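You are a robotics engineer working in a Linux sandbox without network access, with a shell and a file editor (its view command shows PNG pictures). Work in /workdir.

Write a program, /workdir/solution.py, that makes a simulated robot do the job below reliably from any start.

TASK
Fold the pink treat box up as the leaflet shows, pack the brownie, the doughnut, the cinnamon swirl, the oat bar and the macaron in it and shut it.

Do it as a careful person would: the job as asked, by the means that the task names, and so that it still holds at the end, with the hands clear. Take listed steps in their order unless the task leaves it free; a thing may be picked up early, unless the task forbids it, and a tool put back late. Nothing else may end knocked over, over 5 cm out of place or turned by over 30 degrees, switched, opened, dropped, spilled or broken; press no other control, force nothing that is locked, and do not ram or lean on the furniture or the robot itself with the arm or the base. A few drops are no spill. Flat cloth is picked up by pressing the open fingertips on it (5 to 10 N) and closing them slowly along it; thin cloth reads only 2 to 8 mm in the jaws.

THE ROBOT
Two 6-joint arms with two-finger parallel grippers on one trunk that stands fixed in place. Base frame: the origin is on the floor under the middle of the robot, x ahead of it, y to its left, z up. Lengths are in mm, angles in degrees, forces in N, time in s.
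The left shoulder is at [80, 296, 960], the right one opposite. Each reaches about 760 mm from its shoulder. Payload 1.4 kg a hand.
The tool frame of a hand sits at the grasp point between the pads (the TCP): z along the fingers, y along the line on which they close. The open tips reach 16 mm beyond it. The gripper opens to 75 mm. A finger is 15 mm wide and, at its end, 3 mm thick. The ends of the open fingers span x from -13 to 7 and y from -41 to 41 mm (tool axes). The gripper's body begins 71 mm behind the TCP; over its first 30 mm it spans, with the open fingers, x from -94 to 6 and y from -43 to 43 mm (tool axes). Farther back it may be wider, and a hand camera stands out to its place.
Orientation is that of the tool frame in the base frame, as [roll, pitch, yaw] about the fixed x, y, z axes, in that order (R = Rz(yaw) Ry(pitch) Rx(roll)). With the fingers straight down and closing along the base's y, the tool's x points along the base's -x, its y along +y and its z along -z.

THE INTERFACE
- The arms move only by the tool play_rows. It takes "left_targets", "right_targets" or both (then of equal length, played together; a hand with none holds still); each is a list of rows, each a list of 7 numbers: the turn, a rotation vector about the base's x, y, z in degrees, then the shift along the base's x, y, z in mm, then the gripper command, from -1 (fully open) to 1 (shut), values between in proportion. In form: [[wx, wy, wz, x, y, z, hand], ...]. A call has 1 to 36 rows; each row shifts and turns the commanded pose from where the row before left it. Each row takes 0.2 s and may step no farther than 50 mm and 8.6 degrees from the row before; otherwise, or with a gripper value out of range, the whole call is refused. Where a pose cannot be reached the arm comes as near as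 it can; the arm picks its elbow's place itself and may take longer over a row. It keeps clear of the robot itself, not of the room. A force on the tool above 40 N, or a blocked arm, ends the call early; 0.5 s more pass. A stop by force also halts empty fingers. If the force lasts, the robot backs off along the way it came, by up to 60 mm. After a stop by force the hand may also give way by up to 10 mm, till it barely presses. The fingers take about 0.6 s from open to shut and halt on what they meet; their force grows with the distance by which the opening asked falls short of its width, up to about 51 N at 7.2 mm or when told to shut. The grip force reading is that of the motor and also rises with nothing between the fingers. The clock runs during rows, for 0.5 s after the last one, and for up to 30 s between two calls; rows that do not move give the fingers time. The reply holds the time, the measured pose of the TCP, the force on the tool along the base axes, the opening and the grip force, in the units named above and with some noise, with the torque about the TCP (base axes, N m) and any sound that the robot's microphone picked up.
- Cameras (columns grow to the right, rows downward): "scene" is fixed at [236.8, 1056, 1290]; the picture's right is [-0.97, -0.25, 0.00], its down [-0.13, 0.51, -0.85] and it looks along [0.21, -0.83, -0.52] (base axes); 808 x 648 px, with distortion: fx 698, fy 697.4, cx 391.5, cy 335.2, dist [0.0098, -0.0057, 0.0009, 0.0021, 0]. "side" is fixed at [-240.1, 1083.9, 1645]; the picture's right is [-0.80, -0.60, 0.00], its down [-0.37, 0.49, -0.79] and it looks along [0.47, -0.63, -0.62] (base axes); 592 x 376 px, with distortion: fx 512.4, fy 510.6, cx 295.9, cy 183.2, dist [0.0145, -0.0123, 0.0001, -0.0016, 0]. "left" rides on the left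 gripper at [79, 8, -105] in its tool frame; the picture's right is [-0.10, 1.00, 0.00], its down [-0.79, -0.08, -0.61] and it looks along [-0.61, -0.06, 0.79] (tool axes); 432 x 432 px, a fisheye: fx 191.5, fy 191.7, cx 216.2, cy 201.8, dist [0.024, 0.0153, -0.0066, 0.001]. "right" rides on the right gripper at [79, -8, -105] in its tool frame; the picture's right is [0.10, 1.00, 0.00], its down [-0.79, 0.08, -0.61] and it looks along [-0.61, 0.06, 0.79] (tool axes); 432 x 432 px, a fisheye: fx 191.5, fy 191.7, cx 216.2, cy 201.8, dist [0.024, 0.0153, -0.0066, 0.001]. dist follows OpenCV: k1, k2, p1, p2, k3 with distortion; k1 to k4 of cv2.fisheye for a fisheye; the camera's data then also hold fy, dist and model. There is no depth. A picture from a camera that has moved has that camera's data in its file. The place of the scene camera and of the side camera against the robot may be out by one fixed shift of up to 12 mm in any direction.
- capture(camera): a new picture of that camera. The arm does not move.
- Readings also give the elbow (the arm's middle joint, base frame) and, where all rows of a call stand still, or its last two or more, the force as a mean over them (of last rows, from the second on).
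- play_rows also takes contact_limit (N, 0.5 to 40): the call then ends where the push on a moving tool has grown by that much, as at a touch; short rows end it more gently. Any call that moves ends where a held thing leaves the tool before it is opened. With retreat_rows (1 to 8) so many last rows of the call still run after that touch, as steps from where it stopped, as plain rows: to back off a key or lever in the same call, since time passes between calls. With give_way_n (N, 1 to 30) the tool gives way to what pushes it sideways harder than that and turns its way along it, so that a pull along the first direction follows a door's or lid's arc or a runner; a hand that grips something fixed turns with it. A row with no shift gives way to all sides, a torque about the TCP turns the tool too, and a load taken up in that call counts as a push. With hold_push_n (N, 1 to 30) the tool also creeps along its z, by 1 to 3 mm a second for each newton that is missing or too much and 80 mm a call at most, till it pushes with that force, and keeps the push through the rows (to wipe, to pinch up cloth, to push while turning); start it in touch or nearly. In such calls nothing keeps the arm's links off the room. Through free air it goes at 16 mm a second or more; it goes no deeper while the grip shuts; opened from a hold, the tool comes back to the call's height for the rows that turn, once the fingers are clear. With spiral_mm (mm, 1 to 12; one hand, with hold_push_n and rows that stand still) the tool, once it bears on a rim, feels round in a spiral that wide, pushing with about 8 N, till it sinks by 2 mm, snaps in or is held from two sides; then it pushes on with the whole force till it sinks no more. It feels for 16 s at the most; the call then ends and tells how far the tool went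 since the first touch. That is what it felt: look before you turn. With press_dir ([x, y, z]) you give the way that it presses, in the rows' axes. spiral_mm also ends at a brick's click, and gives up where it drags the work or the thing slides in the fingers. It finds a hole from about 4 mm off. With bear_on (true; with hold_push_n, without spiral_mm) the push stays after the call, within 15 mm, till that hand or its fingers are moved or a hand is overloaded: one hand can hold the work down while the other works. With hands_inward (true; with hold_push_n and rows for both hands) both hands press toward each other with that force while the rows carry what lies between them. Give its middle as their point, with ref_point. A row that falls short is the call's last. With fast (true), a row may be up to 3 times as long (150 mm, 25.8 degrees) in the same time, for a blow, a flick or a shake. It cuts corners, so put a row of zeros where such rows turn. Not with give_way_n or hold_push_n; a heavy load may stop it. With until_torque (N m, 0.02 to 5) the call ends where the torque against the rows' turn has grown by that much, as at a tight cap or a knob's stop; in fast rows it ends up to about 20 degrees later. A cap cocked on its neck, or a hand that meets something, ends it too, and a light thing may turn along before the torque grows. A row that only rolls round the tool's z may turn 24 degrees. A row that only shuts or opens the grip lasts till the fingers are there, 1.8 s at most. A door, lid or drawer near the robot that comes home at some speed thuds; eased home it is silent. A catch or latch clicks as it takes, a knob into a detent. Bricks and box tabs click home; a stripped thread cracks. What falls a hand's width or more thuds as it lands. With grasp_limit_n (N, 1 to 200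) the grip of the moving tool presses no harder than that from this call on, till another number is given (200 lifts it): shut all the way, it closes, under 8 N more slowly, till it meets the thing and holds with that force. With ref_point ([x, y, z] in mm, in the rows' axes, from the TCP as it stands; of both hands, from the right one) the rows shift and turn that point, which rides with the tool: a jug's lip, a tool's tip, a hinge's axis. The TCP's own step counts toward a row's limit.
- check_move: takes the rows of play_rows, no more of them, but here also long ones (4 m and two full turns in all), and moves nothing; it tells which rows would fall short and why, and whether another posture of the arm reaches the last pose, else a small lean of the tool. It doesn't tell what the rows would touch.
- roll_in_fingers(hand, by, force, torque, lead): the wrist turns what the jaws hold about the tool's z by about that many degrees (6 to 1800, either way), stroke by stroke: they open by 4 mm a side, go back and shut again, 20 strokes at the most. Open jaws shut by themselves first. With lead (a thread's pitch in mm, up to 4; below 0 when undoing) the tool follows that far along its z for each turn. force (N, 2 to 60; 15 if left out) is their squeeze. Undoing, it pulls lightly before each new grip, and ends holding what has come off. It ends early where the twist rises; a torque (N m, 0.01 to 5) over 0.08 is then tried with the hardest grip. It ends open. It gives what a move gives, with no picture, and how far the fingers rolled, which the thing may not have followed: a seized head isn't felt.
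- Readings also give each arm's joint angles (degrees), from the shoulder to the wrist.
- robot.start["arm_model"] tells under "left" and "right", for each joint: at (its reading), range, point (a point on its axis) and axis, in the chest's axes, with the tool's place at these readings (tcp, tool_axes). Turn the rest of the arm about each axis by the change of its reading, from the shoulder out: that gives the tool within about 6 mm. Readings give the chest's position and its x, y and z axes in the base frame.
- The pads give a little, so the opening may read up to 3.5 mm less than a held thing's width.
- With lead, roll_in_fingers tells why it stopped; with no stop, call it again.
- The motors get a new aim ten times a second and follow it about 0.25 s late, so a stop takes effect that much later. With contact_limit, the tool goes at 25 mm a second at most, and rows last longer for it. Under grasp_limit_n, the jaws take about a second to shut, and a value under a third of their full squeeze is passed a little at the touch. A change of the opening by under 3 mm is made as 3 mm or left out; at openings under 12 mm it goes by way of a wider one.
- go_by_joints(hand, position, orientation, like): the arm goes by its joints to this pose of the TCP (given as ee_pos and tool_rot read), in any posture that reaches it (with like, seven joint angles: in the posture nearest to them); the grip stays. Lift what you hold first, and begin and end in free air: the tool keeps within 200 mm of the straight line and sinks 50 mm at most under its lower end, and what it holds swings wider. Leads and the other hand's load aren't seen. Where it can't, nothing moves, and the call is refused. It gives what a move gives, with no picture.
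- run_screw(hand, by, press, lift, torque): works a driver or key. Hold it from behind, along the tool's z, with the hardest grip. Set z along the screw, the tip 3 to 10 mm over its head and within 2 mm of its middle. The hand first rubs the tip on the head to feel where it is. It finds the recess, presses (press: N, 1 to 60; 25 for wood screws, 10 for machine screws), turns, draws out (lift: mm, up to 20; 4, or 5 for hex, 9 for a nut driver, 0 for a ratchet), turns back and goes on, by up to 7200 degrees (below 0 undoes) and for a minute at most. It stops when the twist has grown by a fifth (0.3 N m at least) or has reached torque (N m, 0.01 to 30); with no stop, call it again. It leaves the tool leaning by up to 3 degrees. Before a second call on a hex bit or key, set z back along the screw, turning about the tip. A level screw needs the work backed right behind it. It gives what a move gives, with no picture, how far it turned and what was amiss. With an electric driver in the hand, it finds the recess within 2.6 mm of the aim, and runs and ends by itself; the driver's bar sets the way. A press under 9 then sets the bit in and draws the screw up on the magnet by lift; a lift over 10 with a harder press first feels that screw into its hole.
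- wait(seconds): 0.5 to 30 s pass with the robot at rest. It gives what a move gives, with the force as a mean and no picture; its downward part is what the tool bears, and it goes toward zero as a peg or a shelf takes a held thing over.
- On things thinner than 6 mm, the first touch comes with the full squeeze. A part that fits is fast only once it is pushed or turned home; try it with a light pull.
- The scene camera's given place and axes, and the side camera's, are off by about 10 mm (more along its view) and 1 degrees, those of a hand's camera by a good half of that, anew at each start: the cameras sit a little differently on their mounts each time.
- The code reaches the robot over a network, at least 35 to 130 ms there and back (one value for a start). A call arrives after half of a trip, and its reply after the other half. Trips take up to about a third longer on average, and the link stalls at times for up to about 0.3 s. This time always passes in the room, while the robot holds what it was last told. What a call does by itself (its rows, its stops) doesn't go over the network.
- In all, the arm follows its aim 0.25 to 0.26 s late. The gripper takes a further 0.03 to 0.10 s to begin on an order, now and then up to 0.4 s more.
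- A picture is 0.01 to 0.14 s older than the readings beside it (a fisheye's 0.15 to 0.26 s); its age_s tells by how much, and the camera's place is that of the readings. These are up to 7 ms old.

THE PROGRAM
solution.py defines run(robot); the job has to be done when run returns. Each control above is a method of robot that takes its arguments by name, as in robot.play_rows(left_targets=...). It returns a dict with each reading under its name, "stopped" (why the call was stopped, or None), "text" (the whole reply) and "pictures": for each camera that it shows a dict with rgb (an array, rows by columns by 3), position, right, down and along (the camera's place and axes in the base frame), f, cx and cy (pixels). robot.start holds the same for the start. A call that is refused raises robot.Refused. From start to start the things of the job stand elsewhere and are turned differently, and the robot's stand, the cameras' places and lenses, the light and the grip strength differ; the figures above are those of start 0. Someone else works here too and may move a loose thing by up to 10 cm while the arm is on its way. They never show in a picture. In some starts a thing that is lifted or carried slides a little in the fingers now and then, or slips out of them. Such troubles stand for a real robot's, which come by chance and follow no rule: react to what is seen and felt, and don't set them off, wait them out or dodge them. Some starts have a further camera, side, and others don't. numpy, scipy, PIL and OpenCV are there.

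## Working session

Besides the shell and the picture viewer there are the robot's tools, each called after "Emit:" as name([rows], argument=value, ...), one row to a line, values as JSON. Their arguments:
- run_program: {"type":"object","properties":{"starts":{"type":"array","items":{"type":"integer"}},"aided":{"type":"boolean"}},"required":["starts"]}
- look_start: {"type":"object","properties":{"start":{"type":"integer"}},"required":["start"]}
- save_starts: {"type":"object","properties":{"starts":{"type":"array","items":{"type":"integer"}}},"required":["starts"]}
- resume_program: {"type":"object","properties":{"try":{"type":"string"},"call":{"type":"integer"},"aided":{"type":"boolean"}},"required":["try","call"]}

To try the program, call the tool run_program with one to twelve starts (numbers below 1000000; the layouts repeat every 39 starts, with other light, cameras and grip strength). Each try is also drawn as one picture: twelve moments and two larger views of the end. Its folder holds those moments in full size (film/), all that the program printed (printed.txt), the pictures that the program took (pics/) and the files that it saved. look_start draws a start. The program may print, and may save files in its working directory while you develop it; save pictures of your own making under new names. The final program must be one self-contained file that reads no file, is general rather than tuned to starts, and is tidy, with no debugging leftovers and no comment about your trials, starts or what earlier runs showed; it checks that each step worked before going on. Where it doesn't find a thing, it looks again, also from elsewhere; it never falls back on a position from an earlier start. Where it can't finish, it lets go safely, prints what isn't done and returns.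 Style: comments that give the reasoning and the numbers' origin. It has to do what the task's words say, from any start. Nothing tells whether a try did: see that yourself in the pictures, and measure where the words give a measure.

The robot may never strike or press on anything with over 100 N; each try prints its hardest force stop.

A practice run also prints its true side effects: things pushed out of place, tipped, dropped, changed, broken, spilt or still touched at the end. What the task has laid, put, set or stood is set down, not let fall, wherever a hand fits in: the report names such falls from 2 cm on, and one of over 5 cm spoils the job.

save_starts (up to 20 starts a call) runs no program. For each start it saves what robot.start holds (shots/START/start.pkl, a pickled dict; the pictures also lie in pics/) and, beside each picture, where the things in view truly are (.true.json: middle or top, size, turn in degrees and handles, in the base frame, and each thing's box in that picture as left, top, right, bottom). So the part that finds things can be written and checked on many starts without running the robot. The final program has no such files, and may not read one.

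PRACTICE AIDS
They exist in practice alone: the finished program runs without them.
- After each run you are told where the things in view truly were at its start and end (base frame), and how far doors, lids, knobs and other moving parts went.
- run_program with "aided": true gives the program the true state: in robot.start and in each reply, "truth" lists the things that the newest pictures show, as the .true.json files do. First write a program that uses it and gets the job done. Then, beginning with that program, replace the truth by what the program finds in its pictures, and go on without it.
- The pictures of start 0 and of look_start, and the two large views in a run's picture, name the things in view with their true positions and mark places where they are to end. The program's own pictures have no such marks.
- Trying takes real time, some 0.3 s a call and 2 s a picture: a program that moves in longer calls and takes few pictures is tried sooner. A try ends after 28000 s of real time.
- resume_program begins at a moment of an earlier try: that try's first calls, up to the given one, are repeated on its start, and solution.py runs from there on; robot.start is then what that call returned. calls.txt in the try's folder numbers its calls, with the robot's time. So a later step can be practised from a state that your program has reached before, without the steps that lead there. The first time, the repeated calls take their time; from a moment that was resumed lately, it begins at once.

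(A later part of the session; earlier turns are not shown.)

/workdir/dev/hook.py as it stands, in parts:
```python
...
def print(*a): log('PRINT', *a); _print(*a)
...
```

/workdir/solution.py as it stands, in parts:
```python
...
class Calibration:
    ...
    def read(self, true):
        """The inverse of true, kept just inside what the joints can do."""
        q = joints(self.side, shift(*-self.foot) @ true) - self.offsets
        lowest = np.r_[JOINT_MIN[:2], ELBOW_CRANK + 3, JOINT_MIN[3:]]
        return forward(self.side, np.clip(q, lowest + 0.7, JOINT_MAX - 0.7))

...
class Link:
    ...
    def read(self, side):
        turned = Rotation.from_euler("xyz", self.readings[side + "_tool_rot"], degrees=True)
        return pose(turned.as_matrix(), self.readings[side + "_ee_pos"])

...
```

```bash
cd /workdir && sed -n 1275,1810p solution.py
```

```text
# and its place in the box: the round ones at the back, which is filled first.
TREATS = {"macaron": ((21.5,), 24, (4, 20), (-1, 41)),
          "cinnamon swirl": ((26,), 22, (6, 16), (52, 35)),
          "doughnut": ((26,), 23, (8, 16), (-55, 35)),
          "oat bar": ((37.5, 20), 22, (22,), (29, -25)),
          "brownie": ((25, 25), 28, (0, 28), (-47, -25))}
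SHADED = {"oat bar": (0, 22), "brownie": (28,)}     # the heights that show in the box instead
# Logs of red/green, blue/green, brightness and grain, less those of the board: their means and
# spreads as measured in pictures.  A thing with several looks has several rows.
COLOURS = [
    ("brownie", (0.01, 0.30, -0.85, 0.37), (0.073, 0.18, 0.17, 0.64)),
    ("brownie", (-0.14, 0.53, -0.65, 0.10), (0.055, 0.08, 0.15, 0.6)),
    ("doughnut", (0.07, -0.02, 0.08, 0.72), (0.036, 0.08, 0.18, 0.37)),
    ("doughnut", (-0.05, 0.20, 0.18, 0.93), (0.057, 0.1, 0.18, 0.35)),
    ("cinnamon swirl", (0.08, 0.05, -0.22, 0.74), (0.056, 0.11, 0.16, 0.39)),
    ("oat bar", (0.06, -0.14, 0.07, -0.03), (0.026, 0.08, 0.1, 0.45)),
    ("macaron", (-0.53, 0.02, 0.25, 0.10), (0.038, 0.057, 0.12, 0.64)),
    ("board", (0.00, -0.01, 0.00, -0.20), (0.012, 0.024, 0.067, 0.29)),
    ("board", (0.02, -0.06, -0.23, 0.46), (0.047, 0.094, 0.16, 0.41)),
    ("board", (-0.02, 0.05, 0.10, -0.24), (0.015, 0.028, 0.072, 0.35)),
    ("table", (-0.56, 0.40, 0.03, -0.74), (0.025, 0.038, 0.16, 0.63)),
    ("card", (0.00, 0.69, 0.29, -0.56), (0.045, 0.053, 0.17, 0.75)),
    ("card", (0.11, 0.58, -0.50, 0.70), (0.055, 0.12, 0.2, 0.75)),
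    ("robot", (-0.32, 0.66, -0.55, -0.16), (0.032, 0.061, 0.22, 0.76)),
    ("unknown", (-0.1, 0.2, -0.1, 0.5), (0.3, 0.4, 0.6, 1))]

# What a treat passes for in a slanting view, with the light's sheen on it.
LOOKALIKE = {"cinnamon swirl": "doughnut", "doughnut": "cinnamon swirl", "oat bar": "doughnut"}


def footprint(half, z=0.0):
    """Outline of a disc (one half size) or a rectangle (two)."""
    if len(half) == 1:
        return np.array([(*half[0] * polar(angle), z) for angle in range(0, 360, 20)])
    return edge_points(symmetric(half * vec(1, -1), half), 15, 0)[0] + z * EZ


def distance(beyond):
    """Least signed distance of points from a block, given how far each lies beyond its faces."""
    return (norm(beyond.clip(0)) + beyond.max(axis=-1).clip(None, 0)).min(axis=-1)


@functools.cache
def finger(gap, side):
    """Points on one finger in the tool frame; it widens toward the hand's body."""
    return np.array([(x, side * (gap / 2 + y), 16 - up)
                     for up in range(0, 89, 8) for y in (0, finger_thickness(up))
                     for x in np.linspace(7, -np.interp(up, (0, 25, 45, 60, 70),
                                                        (12, 26, 42, 62, 94)), 5)])


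class Treat:
    """A treat, and where it was last seen."""

    def __init__(self, name):
        self.half, self.height, coloured, self.slot = TREATS[name]
        self.name, self.width, self.pose = name, 2 * self.half[-1], None
        self.opening = OPEN                         # of the jaws, as they come down to it
        # The blurred rim does not count for its colour.
        self.hull, self.shaded = (np.concatenate([footprint(0.93 * vec(*self.half), z) for z in zs])
                                  for zs in (coloured, SHADED.get(name, coloured)))
        self.symmetry = 15 if len(self.half) == 1 else 90 if np.ptp(self.half) == 0 else 180
        self.turns = np.array([planar(0, 0, yaw) for yaw in range(0, 360, self.symmetry)])

    def distance(self, points):
        p = apply(inv(self.pose), points)
        across = np.abs(p[..., :2]) if len(self.half) == 2 else norm(p[..., None, :2])
        return distance(np.concatenate([across - self.half, p[..., 2:] - self.height], axis=-1))


class Sight:
    """A hand camera's view with, for each thing, the chance that a pixel shows it."""

    def __init__(self, arm, ignored=()):
        self.view = view = arm.view()
        self.sought = None
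        light = np.log(view.rgb.sum(axis=2))
        colour = cv2.GaussianBlur(np.dstack([view.red, view.blue, light]), (0, 0), 1)
        self.slope = np.hypot(*map(norm, np.gradient(colour, axis=(0, 1))))
        grain = cv2.medianBlur(np.uint8(np.minimum(1000 * self.slope, 255)), 9)
        colour = np.dstack([colour, np.log(np.float32(grain) + 5)])
        # The oat bar differs from the board by less than the light on the board varies, so each
        # pixel is compared with the plain wood around it.
        self.wood = wood = (view.blue < -0.45) & (np.abs(view.red) < 0.13)
        colour -= np.median(colour[wood], axis=0) if wood.sum() > 8000 else (0, -0.7, 0.6, 3)
        for limits in ((0.12, 0.25, 0.5, 0.4), (0.04, 0.09, 0.2, 0.4)):
            plain = np.float32((np.abs(colour) < limits).all(axis=2))
            colour -= (cv2.blur(colour * plain[..., None], (121, 121))
                       / (cv2.blur(plain, (121, 121)) + 0.03)[..., None])
        odds = {}
        for name, mean, spread in COLOURS:              # Student's t with 8 degrees of freedom
            squares = np.float32(((colour - mean) / spread) ** 2).sum(axis=2)
            odds[name] = odds.get(name, 0) + (1 + squares / 8) ** -6 / float(np.prod(spread))
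        self.fingers = sum(self.mask(arm.now, finger(arm.gap, side)) for side in (1, -1))
        self.clear = self.beside(ignored)
        self.chance = {name: self.clear * odds[name] / sum(odds.values()) for name in odds}

    def beside(self, treats):
        """The pixels that show neither the fingers nor one of these treats."""
        hidden = self.fingers + sum(self.mask(t.pose, np.r_[t.hull, t.shaded]) for t in treats)
        return cv2.dilate(hidden, np.ones((5, 5))) == 0

    def alike(self, treat):
        return self.chance[treat.name] + self.chance.get(LOOKALIKE.get(treat.name), 0)

    def off_board(self, board, box):
        """With no wood around it the oat bar passes for wood itself, and nothing else does
        between the board and the box."""
        between = self.mask(np.eye(4), np.r_[apply(board, footprint(BOARD)),
                                             apply(box, footprint((120, 100)))])
        wood = self.chance["board"] * (between > self.mask(board, footprint(BOARD + 10, 6)))
        self.chance["oat bar"] += wood
        self.chance["board"] -= wood

    def inside(self, box, treat):
        """Take whatever is not card in the box for the treat that was last on its way there.

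        In that shade the treats look much alike, but all are greener than the card."""
        rim = np.int32(self.view.project(apply(box @ shift(0, 8, 0), footprint((92, 80), 54))))
        within = cv2.fillPoly(np.zeros(self.clear.shape, np.uint8), [rim], 1) * self.clear > 0
        tint = cv2.GaussianBlur(self.view.red + self.view.blue, (0, 0), 1)[within]
        food = soft_step((-0.16 - tint) / 0.04)
        for name, chance in self.chance.items():
            chance[within] = {treat.name: food, "card": 1 - food}.get(name, 0)
        self.sought = treat
        return self

    def mask(self, T, points):
        hull = cv2.convexHull(np.int32(16 * self.view.project(apply(T, points))))
        return cv2.fillConvexPoly(np.zeros(self.slope.shape, np.uint8), hull, 1, shift=4)

    def covers(self, treat, T):
        """Whether a treat at T would lie within the lens's circle and not behind the hand."""
        pixels = self.view.project(apply(T, treat.hull)) - [self.view.data[k] for k in ("cx", "cy")]
        return (norm(pixels).max() < 205 and pixels[:, 1].max() < 30
                and self.fingers[self.mask(T, treat.hull) > 0].mean() < 0.05)

    def search(self, image, half, height, yaws, region):
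        """(x, y, yaw) at which a footprint covers the most of an image within a region."""
        image = np.float32(image * self.mask(shift(0, 0, height), region * (1, 1, 0)))
        return match([self.view], [image], height, 4, [footprint(half)], yaws)[0]

    def fit(self, treat, place, z):
        """A treat's pose near a place, by colour and outline.

        Also gives the shares of its outline that show it, and it or its lookalike."""
        hull = treat.shaded if np.isclose(z, TABLE + CARD) else treat.hull
        own, alike = self.chance[treat.name], self.alike(treat)
        inside = alike - 0.4 * (sum(self.chance.values()) - self.chance["robot"])
        outline = 10 * self.slope.clip(0, 0.08) - 0.5

        def score(place):
            mask = self.mask(planar(*place, z), hull)
            rim = cv2.morphologyEx(mask, cv2.MORPH_GRADIENT, np.ones((3, 3)))
            return inside[mask > 0].sum() + outline[rim > 0].sum()

        T = planar(*climb(score, place, (4, 4, 6 * (len(treat.half) - 1)), 4)[0], z)
        mask = self.mask(T, hull) > 0
        return T, *(image[mask].sum() / (mask.sum() + 100) for image in (own, alike))


# -------------------------------------------------------------------------------- packing

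GRASP = vec(-3, 0, 6)               # where between the pads a treat's middle is held
GENTLE = 4                          # N; soft food keeps a dent from about 7 N on
FIRST = operator.itemgetter(0)


def reach(arm, T):
    """An arm's least margin on its way down to a pose."""
    return min(arm.margin(shift(0, 0, z) @ T) for z in (0, 40, 85))


class Packer:
    """Finds the treats and carries them into the box."""

    def __init__(self, box, room, left, right):
        self.box, self.room, self.arms = box, room, (right, left)
        self.waiting = [Treat(name) for name in TREATS]
        self.packed = {}                            # treat: its pose in the box's frame
        self.lost = []                              # those that have slipped, in order
        self.lost_over_box = False                  # where the hand was when the last one did
        self.shunned = []                           # poses at which a hand has been stopped
        self.board = box.pose @ shift(40, -250, 0)  # until it is seen: the table before the box

    def in_box(self, place):
        return (np.abs(apply(inv(self.box.pose), (*place[:2], 0))[:2]) < (96.5, 79)).all()

    def level(self, place):
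        """Height of what a treat at that place lies on."""
        on_board = (np.abs(apply(inv(self.board), (*place[:2], 0))[:2]) < BOARD).all()
        return TABLE + (CARD if self.in_box(place) else BOARD_HEIGHT * on_board)

    def around(self, T, half):
        return np.maximum(apply(T, footprint(half)), (self.room.edge, -np.inf, 0))

    def fallen(self, treat):
        return treat.pose is not None and self.in_box(treat.pose[:2, 3])

    def hemmed_in(self):
        """Whether a treat has slipped to the foot of the front wall, so that no finger fits there."""
        foot = apply(self.box.pose, vec(*[(x, -79, 10) for x in range(-90, 91, 15)]))
        return any(treat.distance(foot) < 15 for treat in self.lost
                   if treat in self.waiting and treat.pose is not None and not self.fallen(treat))

    def update(self, sight, treats, region=None):
        """Note where treats show, and give those that do.  Unknown ones are sought in the region."""
        seen = []
        for treat in itertools.filterfalse(self.fallen, treats):
            T, shown = treat.pose, False
            if T is not None:
                T, _, share = sight.fit(treat, place_of(T), T[2, 3])
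                shown = share > 0.45 and apart(T, treat.pose) < 18
            if not shown and (T is not None or region is not None):
                # Where all the others are known, a further lookalike can only be this treat.
                others = self.others(treat)
                last = T is None and len(others) == len(TREATS) - 1
                image = sight.alike(treat) * sight.beside(others) if last else sight.chance[treat.name]
                place = sight.search(image, treat.half, TABLE + 25, range(0, treat.symmetry, 15),
                                     region if T is None else self.around(treat.pose, (150,)))
                T, share, alike = sight.fit(treat, place, self.level(place))
                if self.in_box(place):
                    shown = share > 0.55 and sight.sought is treat
                elif any(other.distance(T[None, :3, 3]) < treat.half[-1] - 8 for other in others):
                    shown = share > 0.45            # another treat or its shadow scores up to 0.38
                else:
                    shown = share > 0.27 or last and alike > 0.5
            if shown and sight.covers(treat, T):
                self.note(treat, T)
                seen.append(treat)
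        return seen

    def note(self, treat, T):
        treat.pose = T
        treat.opening = min(OPEN, treat.width + (12 if self.fallen(treat) else 24))

    def sight(self, arm):
        sight = Sight(arm, [treat for treat in self.others(None) if treat in self.packed])
        if any(treat.name == "oat bar" for treat in self.lost):
            sight.off_board(self.board, self.box.pose)
        return sight

    def look_down(self, T):
        """Look at a place from 30 cm above it, with the right hand unless it is out of reach.

        An arm jams at full stretch, so what neither reaches is looked at from farther back."""
        def options():
            for back, arm, lean in itertools.product(range(0, 301, 50), self.arms,
                                                     (0, 8, -8, 16, -16, 24, 32)):
                out = bearing(T[:3, 3] - MOUNT[arm.side])
                spot = T[:3, 3] - vec(*back * polar(out), 0)
                yield arm, tool_at(hanging(out, lean, out), spot, vec(58, 0, 200))

        arm, target = max(options(), key=lambda option: min(5, Arm.margin(*option)))
        self.go(arm, target, 130)
        if not (self.lost and self.in_box(T[:2, 3])):
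            return self.sight(arm)
        self.box.look(arm)
        return self.sight(arm).inside(self.box.pose, self.lost[-1])

    def go(self, arm, target, height):
        for other in self.arms:
            if other is not arm:
                other.park()
        arm.travel(target, OPEN, height)
        arm.anchor()

    def survey(self):
        """Find the board and the missing treats, looking farther afield while there are any.

        The others keep their poses, which may come from a closer look."""
        def missing():
            return [treat for treat in self.waiting if treat.pose is None]

        inside = self.around(self.box.pose, (90, 75))
        if self.lost_over_box:
            self.lost_over_box = False
            self.update(self.look_down(self.box.pose), self.lost[-1:], inside)
        for _ in range(3):
            before, sight = self.board, self.look_down(self.board)
            self.board = planar(*sight.search(sight.wood, BOARD, TABLE + BOARD_HEIGHT,
                                              range(0, 180, 4), self.around(before, (380,))), TABLE)
            if apart(self.board, before) < 50:
                break
        near = self.around(self.board, BOARD + 90)
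        afield = np.r_[self.around(self.board, BOARD + 160), self.around(self.box.pose, (200,))]
        corners = sorted((self.board @ shift(*130 * polar(angle), 0) for angle in range(45, 360, 90)),
                         key=lambda T: T[0, 3])         # what is raked ends up on the near side
        self.update(sight, missing(), near)
        for T, region in [(self.box.pose, inside), *((T, near) for T in corners),
                          *((T, afield) for T in (self.box.pose @ shift(0, -50, 0), *corners))]:
            if missing():
                self.update(self.look_down(T), missing(), region)

    def others(self, treat):
        for other, place in self.packed.items():
            other.pose = self.box.pose @ place
        return [t for t in (*self.waiting, *self.packed) if t is not treat and t.pose is not None]

    def free_place(self, treat, frame, half, wish, spacing):
        """The pose nearest to a wished (x, y, yaw) at which a treat lies within a rectangle and
        apart from the others.  It is given in the box's frame."""
        steps, choices = np.array(list(itertools.product(*[range(-100, 101, 5)] * 2, [0]))), []
        for yaw in (0, 90):
            T = planar(*wish) @ planar(0, 0, yaw)
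            outlines = apply(T, footprint(treat.half, 10)) + steps[:, None]
            room = (half - np.abs(outlines[..., :2])).min(axis=(1, 2))
            for other in self.others(treat):
                room = np.minimum(room, other.distance(apply(frame, outlines)) - spacing)
            cost = norm(steps) + yaw / 2 - 50 * room.clip(None, 0)
            choices.append((cost.min(), shift(*steps[cost.argmin()]) @ T))
        return inv(self.box.pose) @ frame @ min(choices, key=FIRST)[1]

    def slot(self, treat):
        """Its place in the 166 by 126 mm that the wings, the flap and the back ears leave."""
        return self.free_place(treat, self.box.pose @ shift(0, 3, CARD), (83, 63), (*treat.slot, 0), 3)

    def relay(self, treat):
        """A place on the board from which the left hand can take it over."""
        wish = inv(self.board) @ planar(380, 30, -45)
        return self.free_place(treat, self.board @ shift(0, 0, BOARD_HEIGHT), BOARD - 12,
                               (*wish[:2, 3].clip(45 - BOARD, BOARD - 45), yaw_of(wish)), 25)

    def ease(self, treat, arm, T, gap):
        """How freely a hand comes down to T: its clearance in mm, unless the reach is tighter.

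        Card gives way, so the walls may be brushed."""
        margin = reach(arm, T)
        if margin < 2:
            return margin - 12
        hand = apply(T, np.r_[finger(gap, 1), finger(gap, -1)])
        x, y, z = apply(inv(self.box.pose), hand).T
        inward = np.minimum(95 - np.abs(x), 72.5 - np.abs(y - 1.7))
        walls = distance(np.c_[inward if self.in_box(T[:2, 3]) else -10 - inward, z - 57])
        lid = distance(np.c_[np.abs(x) - 100, 120 - y, z - 50 - 0.52 * (y - 79)])   # with its wings
        failures = sum(norm(rotvec(inv(bad) @ T)) < 20 and apart(bad, T) < 25
                       for bad in self.shunned)
        return min(9, margin, walls + 3, lid,
                   *(t.distance(hand) for t in self.others(treat))) - 4 * failures

    def release(self, treat, arm, grip, goal):
        """The best way to set a held treat down: its ease, and the hand's pose in the box's frame.

        Where the reach asks for it, the treat is set down a little aslant.  Up to a lean of 30
        degrees the camera stays over the walls."""
        out = bearing(apply(self.box.pose, goal[:3, 3]) - MOUNT[arm.side]) - self.box.place[2]
        options = []
        for tilt in (tilt for tilt in (0, 8, 16) if -grip[2, 2] > cos(31 - tilt)):
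            T = pose(turn(vec(*polar(out - 90), 0), tilt) @ goal[:3, :3], goal[:3, 3])
            T = shift(0, 0, goal[2, 3] - apply(T, footprint(treat.half))[:, 2].min()) @ T
            # Held, the treat is centred between the fingers, which then barely need to open.
            options += [(self.ease(treat, arm, self.box.pose @ hand, treat.width - 1) - tilt / 8, hand)
                        for hand in T @ treat.turns @ grip]
        return max(options, key=FIRST)

    def plan(self, treat, goal):
        """The best way to move a treat: its ease, the arm, and the grip in the treat's frame."""
        plans = []
        # The steepest lean grips highest, so it is given up for a treat that keeps slipping.
        leans = (-8, 0, 7, 14, 22) + (30,) * (self.lost.count(treat) < 2)
        for lean, arm in itertools.product(leans, self.arms):
            # The fingers' lowest corner stays 3.5 mm over what the treat lies on.
            height = 3.5 + 10 * cos(lean) + 10 * sin(abs(lean))
            grips = treat.turns @ tool_at(hanging(0, lean), height * EZ, GRASP)
            take, grip = max(((self.ease(treat, arm, treat.pose @ grip, treat.opening), grip)
                              for grip in grips), key=FIRST)
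            leave = self.release(treat, arm, grip, goal)[0]
            plans.append((min(take, leave) - abs(lean - 15) / 20, arm, grip))
        return max(plans, key=FIRST)

    def rake(self, treat):
        """Draw a treat that is too far to be gripped toward the right arm, with two fingertips.

        They stay 9 mm high: the stretched arm sags by up to 5, and must not hook the board.  A bar
        that lies across is drawn by its nearer end: lengthwise it is gripped 80 mm farther out."""
        arm, out = self.arms[0], bearing(treat.pose[:3, 3] - MOUNT["right"])
        frame = planar(*treat.pose[:2, 3], out, treat.pose[2, 3])
        lying = inv(frame) @ treat.pose
        far = apply(lying, footprint(treat.half))[:, 0].max()
        across = treat.symmetry == 180 and abs(lying[1, 0]) > sin(50)
        side, gap = (-np.copysign(24, lying[0, 0]) * lying[1, 0], 0) if across else (0, 22)

        def behind(lean, pull, z):
            return frame @ tool_at(hanging(0, lean), (far + 12 + lean / 3 - pull, side, z),
                                   TIP + 7 * EX)

        lean = max(range(0, 61, 5), key=lambda lean: min(5, reach(arm, behind(lean, 0, 9))))
        treat.pose = None
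        self.go(arm, behind(lean, 0, 50), 85)
        arm.follow([(behind(lean, *spot), gap) for spot in ((0, 50), (0, 9), (95, 9), (85, 60))],
                   pace=8)

    def aim(self, treat, ease, arm, grip):
        """Bring the hand over a treat, and give the grip unless the plan no longer holds.

        The treat may be moved meanwhile, so the last look is from just over the treats' tops."""
        T = treat.pose @ grip
        self.go(arm, shift(0, 0, 70) @ T, 85)
        for z, treats in ((70, self.waiting), (32, [treat])):
            arm.move(shift(0, 0, z) @ T, pace=15)
            if self.fallen(treat):                  # a wall may hide it now, so go by the box
                lying = inv(self.box.pose) @ treat.pose
                self.box.look(arm)
                treat.pose = self.box.pose @ lying
            elif treat not in self.update(self.sight(arm), treats):
                treat.pose = None
                self.shunned.append(T)
                return None
            grip = min(treat.turns @ grip, key=lambda grip: norm(rotvec(inv(T) @ treat.pose @ grip)))
            before, T = T, treat.pose @ grip
            if apart(T, before) > 15 or self.ease(treat, arm, T, treat.opening) < min(ease - 3, 1):
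                return None
        return grip

    def pick(self, treat, arm, T):
        """Grip a treat and lift it.  Jaws that close further on the way show that it slips."""
        arm.follow([(shift(0, 0, z) @ T, treat.opening) for z in (32, 32, 15, 0, 0)], pace=15)
        arm.move(T, 0, rows=6, squeeze=GENTLE)
        arm.check_grip(treat.name, treat.width - 16, treat.width + 8)
        gap = arm.gap
        for z in (15, 80):
            arm.move(shift(0, 0, z) @ T, pace=15)
            arm.check_grip(treat.name, gap - 3, gap + 3)

    def way_in(self, treat, arm, T):
        """Where on the hand's way to T in the box the held treat is 15 mm past the walls."""
        here, there = (apply(inv(self.box.pose), hand[:3, 3])[:2] for hand in (arm.now, T))
        room = vec(95, 72.5) - max(treat.half) - 15
        inside = here.clip(np.minimum(-room, there), np.maximum(room, there))
        entry = shift(*self.box.pose[:3, :2] @ (inside - there)) @ T
        return entry if reach(arm, entry) > 2 else T

    def put(self, treat, arm, grip, goal):
        """Carry the held treat over the wall, set it down and see that it lies there.

        It clears the wall even if it has slid down to the fingertips.  Then it goes on only 14 mm
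        over the tallest treat, so that it cannot fall far."""
        box, gap = self.box, arm.gap
        on_board = not self.in_box(apply(box.pose, goal[:3, 3]))
        for tries_left in (3, 2, 1, 0):
            ease, release = self.release(treat, arm, grip, goal)
            if ease < -9 or not tries_left:
                raise Stopped("the box has moved")
            T = box.pose @ release
            entry = T if on_board else self.way_in(treat, arm, T)
            arm.travel(shift(0, 0, 42) @ entry, 0, 92, pace=25, squeeze=GENTLE)
            arm.move(shift(0, 0, 42) @ T, pace=20)
            if on_board or box.look(arm) < 20 and reach(arm, box.pose @ release) > 1.5:
                break
        if arm.gap < gap - 10:
            raise Stopped(f"the {treat.name} has slipped")
        T = box.pose @ release
        arm.follow([(shift(0, 0, z) @ T, 0) for z in (42, 12, 5, 0, -1)], pace=15)
        arm.follow([(T, gap + 9)] * 4 + [(shift(0, 0, 80) @ T, gap + 9)], pace=15)
        sight, T = self.sight(arm), T @ inv(grip)
        if sight.chance["card"][sight.mask(T, treat.hull) > 0].mean() > 0.55:
            raise Stopped(f"the {treat.name} does not lie in its place")
        if len(treat.half) == 2 and not on_board:   # it may have been gripped off its middle
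            T = sight.inside(box.pose, treat).fit(treat, place_of(T), TABLE + CARD)[0]
        return inv(box.pose) @ T

    def put_back(self, treat, arm, taken):
        """Set a treat that is still held down where it was taken, so that it does not fall."""
        for _ in range(3):
            with suppress(Stopped):
                if arm.opening == 0 and arm.gap > 15:
                    arm.anchor()
                    arm.move(arm.now, squeeze=GENTLE)
                    arm.check_grip(treat.name, 15, OPEN)
                    arm.travel(shift(0, 0, 10) @ taken, 0, 92, pace=20, squeeze=GENTLE)
                    arm.follow([(taken, 0)] * 2 + [(taken, treat.opening)] * 4)

    def move(self, treat, goal):
        """Carry a treat to a pose in the box's frame, and give the pose at which it then lies.

        Gives None, and leaves it alone, if from close by it lies otherwise than was thought."""
        ease, arm, grip = self.plan(treat, goal)
        taken = None
        try:
            grip = self.aim(treat, ease, arm, grip)
            if grip is None:
                return None
            taken, treat.pose = treat.pose @ grip, None
            self.pick(treat, arm, taken)
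            return self.put(treat, arm, grip, goal)
        except MISHAPS:
            self.shunned.append(arm.target)
            if taken is not None:
                self.lost.append(treat)
                self.put_back(treat, arm, taken)
                self.lost_over_box = self.in_box(arm.now[:2, 3])
            raise

    def straighten(self, treat):
        """Move a treat that lies amiss in the box to its place, if need be and fingers fit."""
        goal, lying = self.slot(treat), inv(self.box.pose) @ treat.pose
        if apart(goal, lying) > 10 and self.lost.count(treat) < 3 and self.plan(treat, goal)[0] > -9:
            return self.move(treat, goal)
        return lying

    def pack_one(self):
        """Pack the first treat that can go straight in; while none can, bring one nearer."""
        for least in [-3] * 7 + [-9] * 2:               # of ease; in the end a tight fit will do
            if any(treat.pose is None for treat in self.waiting):
                self.survey()
            seen = [treat for treat in self.waiting if treat.pose is not None]
            if not seen:
                raise Stopped(f"the {self.waiting[0].name} is not in sight")
            fallen = next(filter(self.fallen, seen), None)
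            ready = fallen or next((t for t in seen if self.plan(t, self.slot(t))[0] > least), None)
            away = {treat: norm((treat.pose[:3, 3] - MOUNT["right"])[:2]) for treat in seen}
            treat, lying = ready or min(seen, key=away.get), None
            if fallen:
                print(f"The {treat.name} lies in the box, but not in its place.")
                lying = self.straighten(treat)
            elif ready:
                lying = self.move(treat, self.slot(treat))
                if lying is not None and np.abs(apply(lying, footprint(treat.half))[:, 0]).max() > 83:
                    self.note(treat, self.box.pose @ lying)     # a wing would come down on it
                    continue
            elif self.hemmed_in():
                raise Stopped("a treat lies against the box")
            elif self.plan(treat, self.relay(treat))[0] > least:
                self.move(treat, self.relay(treat))
            elif away[treat] > 450 and treat.pose[0, 3] > self.room.edge + 140:
                self.rake(treat)
            if lying is not None:
                self.waiting.remove(treat)
                self.packed[treat] = lying
                return
        raise Stopped(f"the {treat.name} cannot be gripped")


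# ------------------------------------------------------------------------------- shutting

class Lid:
```

View /workdir/out/a.png

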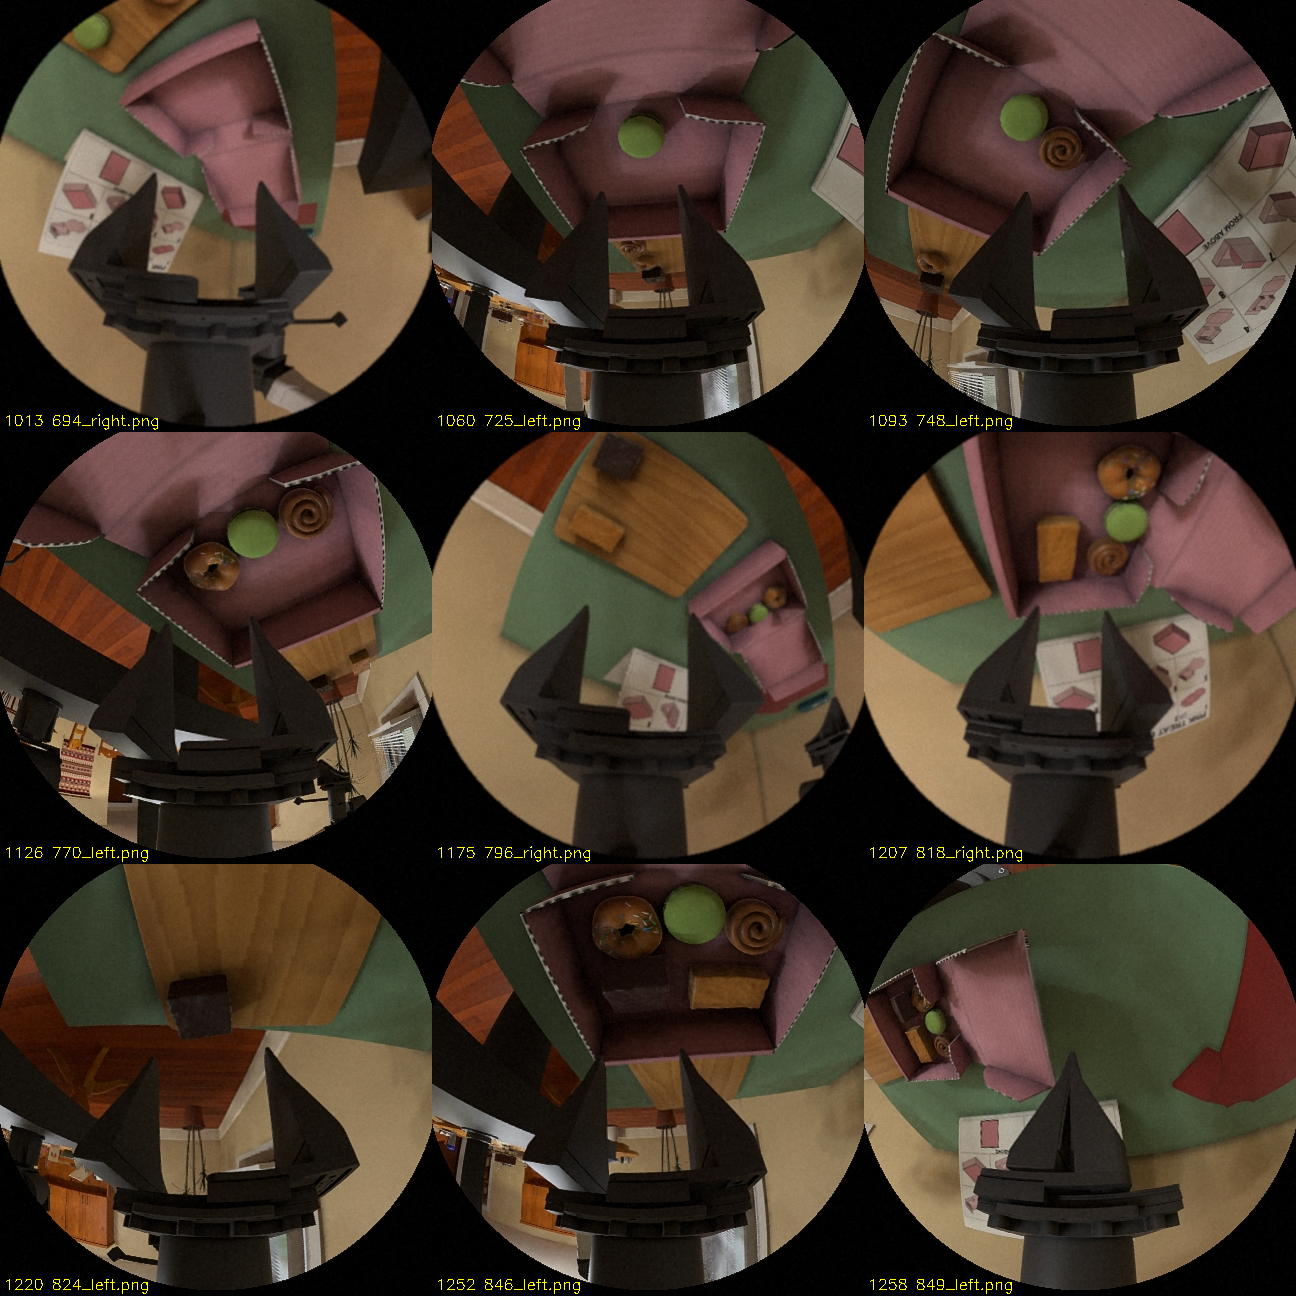

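```bash
cd /workdir && ls runs/136_start288/pics | tail -30 | tr '\n' ' '; python3 - <<'E'
import cv2,numpy as np,glob
d='runs/136_start288/pics/'
def g(n,box):
    im=cv2.imread(glob.glob(d+n+'_*.png')[0]); x0,y0,x1,y1=box
    im=cv2.resize(im[y0:y1,x0:x1],(600,600),interpolation=cv2.INTER_CUBIC)
    return np.uint8(255*(im/255.)**0.55)
cv2.imwrite('out/b288.png',np.hstack([g('846',(110,0,330,220)),g('849',(0,80,150,230))]))
E
ls runs/136_start286/pics | tail -12 | tr '\n' ' '; cat runs/136_start286/printed.txt
```

```text
803_right.json 803_right.png 814_right.json 814_right.png 818_right.json 818_right.png 824_left.json 824_left.png 828_left.json 828_left.png 831_left.json 831_left.png 842_left.json 842_left.png 846_left.json 846_left.png 849_left.json 849_left.png 852_left.json 852_left.png 856_right.json 856_right.png 859_right.json 859_right.png 867_right.json 867_right.png 870_right.json 870_right.png 884_right.json 884_right.png 823_left.json 823_left.png 827_right.json 827_right.png 830_right.json 830_right.png 838_right.json 838_right.png 841_right.json 841_right.png 854_right.json 854_right.png The box is folded, packed and shut.
```

View /workdir/out/b288.png

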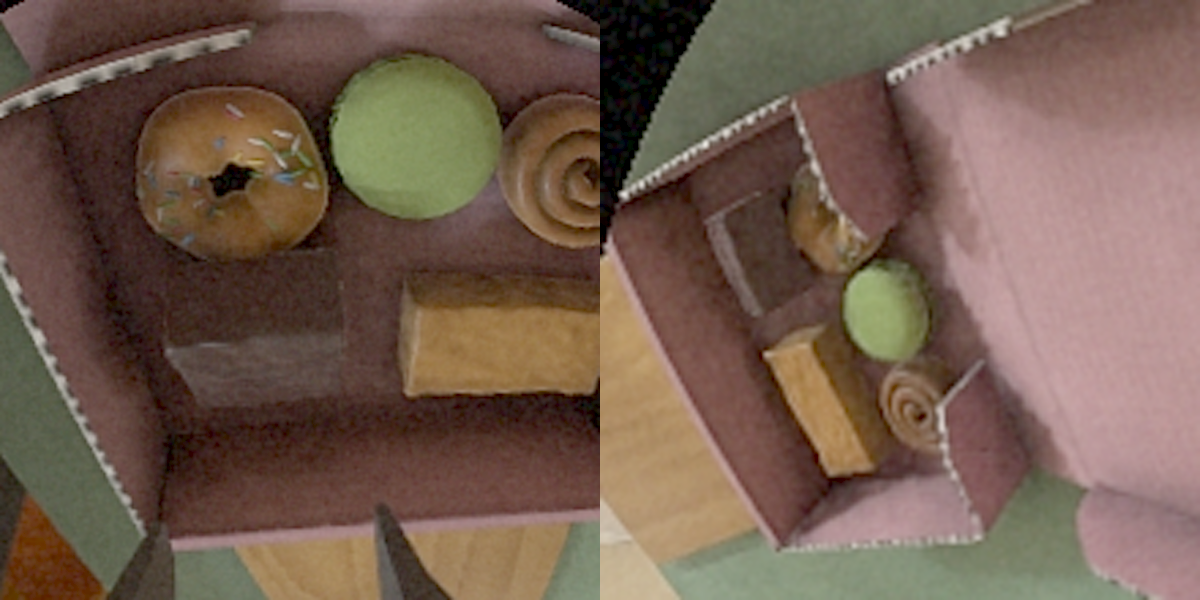

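View /workdir/runs/136_start286/film.png

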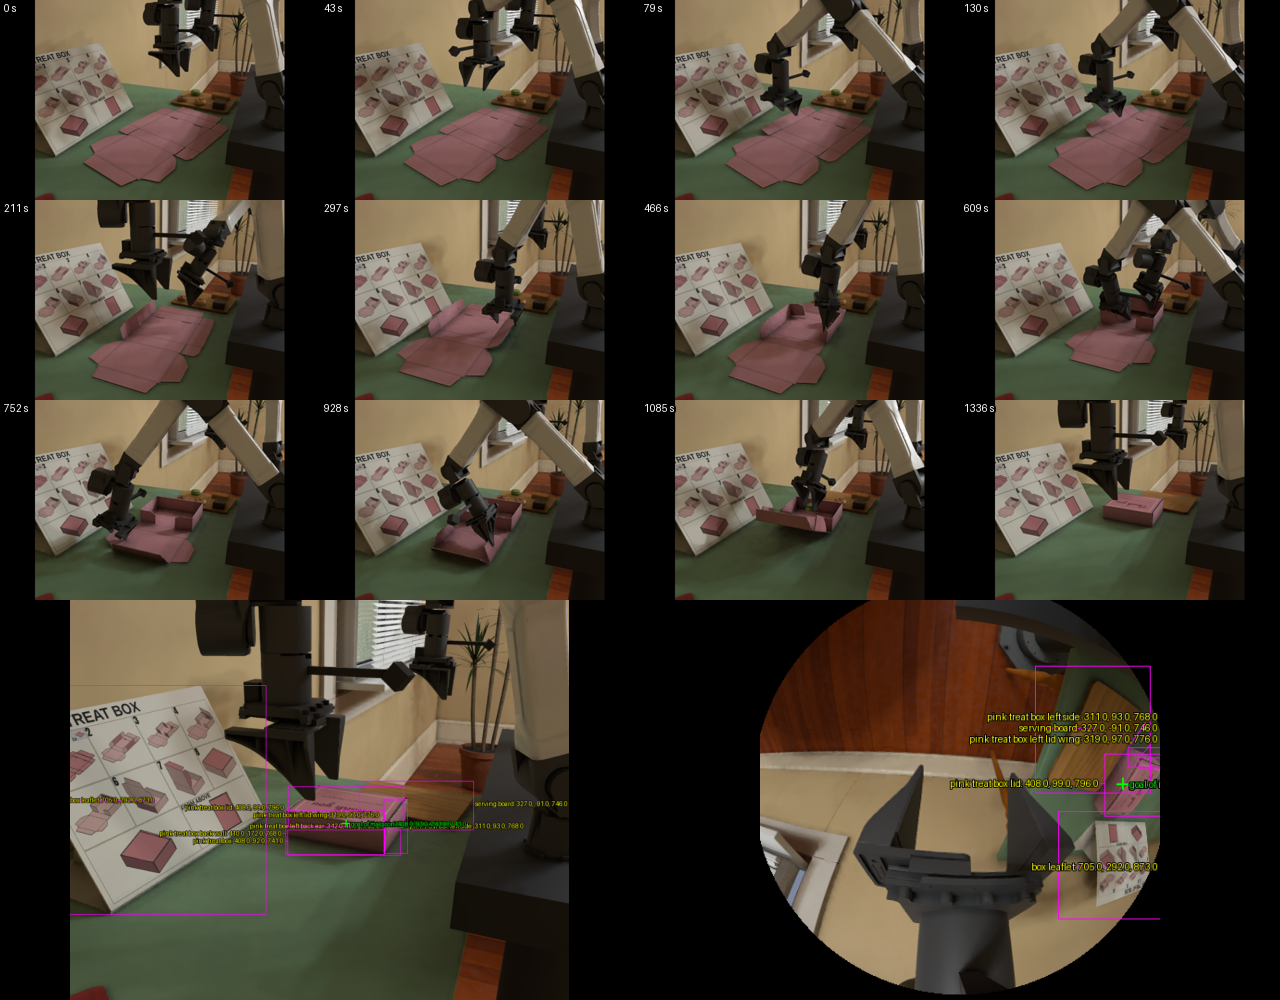

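```bash
cd /workdir && python3 - <<'E'
import cv2,numpy as np,glob
def g(run,n):
    f=glob.glob(f'runs/{run}/pics/'+n+'_*.png')[0]
    im=cv2.resize(cv2.imread(f),(520,520),interpolation=cv2.INTER_CUBIC)
    im=np.uint8(255*(im/255.)**0.65); cv2.putText(im,run+' '+n,(3,510),0,.6,(0,255,255)); return im
a=[g('136_start288',n) for n in ('824','828','831','842','846')]+[g('136_start286','854')]
cv2.imwrite('out/b288.png',np.vstack([np.hstack(a[:3]),np.hstack(a[3:])]))
E
sed -n 760,792p runs/136_start288/calls.txt | cut -c1-200; ls tools
```

```text
760 1206.9 s capture
761 1212.8 s play_rows
762 1218.6 s play_rows
763 1219.4 s play_rows
764 1220.5 s wait
765 1220.5 s capture
766 1222.7 s play_rows
767 1223.4 s play_rows
768 1224.5 s wait
769 1224.6 s capture
770 1225.9 s play_rows
771 1227.0 s wait
772 1227.1 s capture
773 1229.2 s play_rows
774 1232.8 s play_rows
775 1233.6 s play_rows
776 1234.6 s play_rows
777 1235.5 s play_rows
778 1237.1 s play_rows
779 1237.9 s play_rows
780 1243.7 s play_rows
781 1244.9 s play_rows
782 1245.9 s wait
783 1246.0 s capture
784 1248.1 s play_rows
785 1250.7 s play_rows
786 1251.8 s wait
787 1251.8 s capture
788 1257.0 s play_rows
789 1258.1 s wait
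790 1258.2 s capture
791 1259.7 s play_rows
792 1260.8 s wait
build.py
chk.py
ed.py
fitbody.py
fitguard.py
inbox.py
kq.py
last.sh
layouts.py
leans.py
lg
lg.sh
lib.py
mont.py
names.py
pics.py
short.py
show.py
sights.py
slips.py
slots.py
strokes.py
sv.py
table.py
tang.py
tcal.py
teval.py
tfit.py
tlabel.py
top.py
tplan.py
tput.py
ts.py
ttrack.py
tv.py
```

View /workdir/out/b288.png

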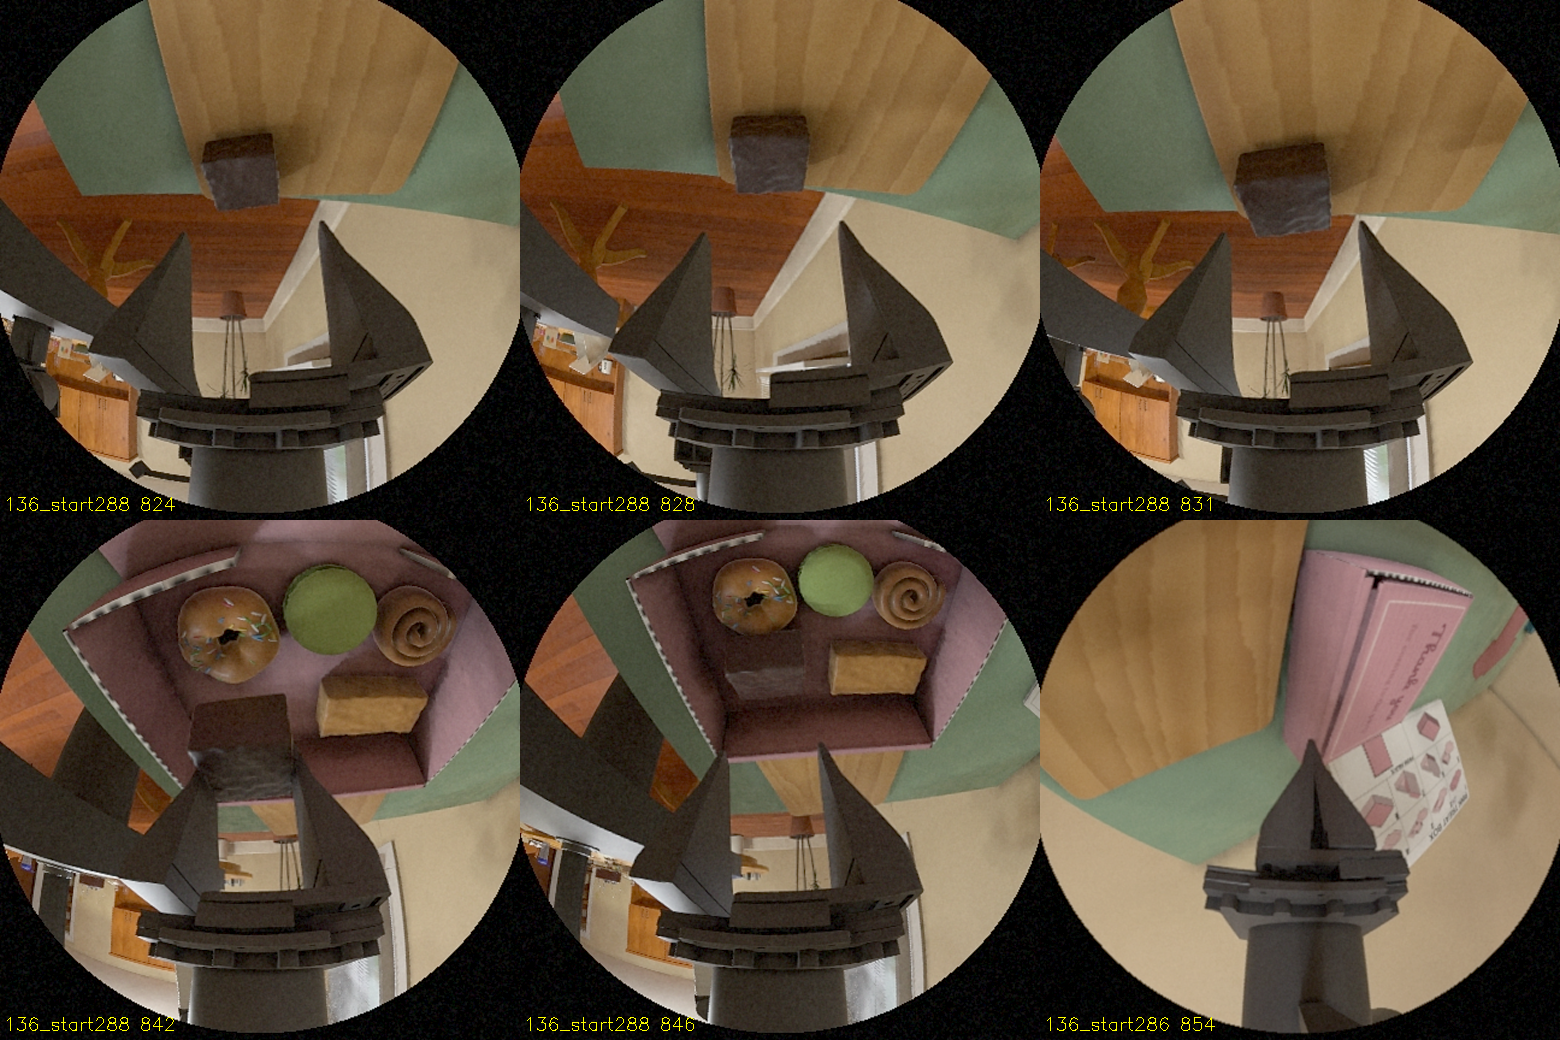

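```bash
cd /workdir && python3 - <<'E'
import cv2,numpy as np,glob
ims=[]
for s in (278,279,280,281,282,283,284,286,287,288):
    fs=sorted(glob.glob(f'runs/136_start{s}/pics/*.png'),key=lambda f:int(f.split('/')[-1].split('_')[0]))
    im=cv2.resize(cv2.imread(fs[-1])[0:260,110:400],(406,364),interpolation=cv2.INTER_CUBIC)
    im=np.uint8(255*(im/255.)**0.75); cv2.putText(im,str(s),(3,355),0,.8,(0,255,255),2); ims.append(im)
    print(s, open(f'runs/136_start{s}/printed.txt').read().strip().replace('\n',' | '), open(f'runs/136_start{s}/solution.py').read()==open('solution.py').read())
ims+=[ims[0]*0]*2
cv2.imwrite('out/last10.png',np.vstack([np.hstack(ims[i:i+4]) for i in (0,4,8)]))
E
```

```text
278 The box is folded, packed and shut. True
279 The box is folded, packed and shut. True
280 pack treat 4 of 5: right arm: stopped in row 5 (right hand): the held thing left the tool; the commanded pose is now the measured one | The box is folded, packed and shut. True
281 The box is folded, packed and shut. True
282 The box is folded, packed and shut. True
283 pack treat 3 of 5: right arm: stopped in row 5 (right hand): the held thing left the tool; the commanded pose is now the measured one | pack treat 3 of 5: right arm: stopped in row 12 (right hand): the held thing left the tool; the commanded pose is now the measured one | The box is folded, packed and shut. True
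284 The box is folded, packed and shut. True
286 The box is folded, packed and shut. True
287 The box is folded, packed and shut. True
288 The box is folded, packed and shut. True
```

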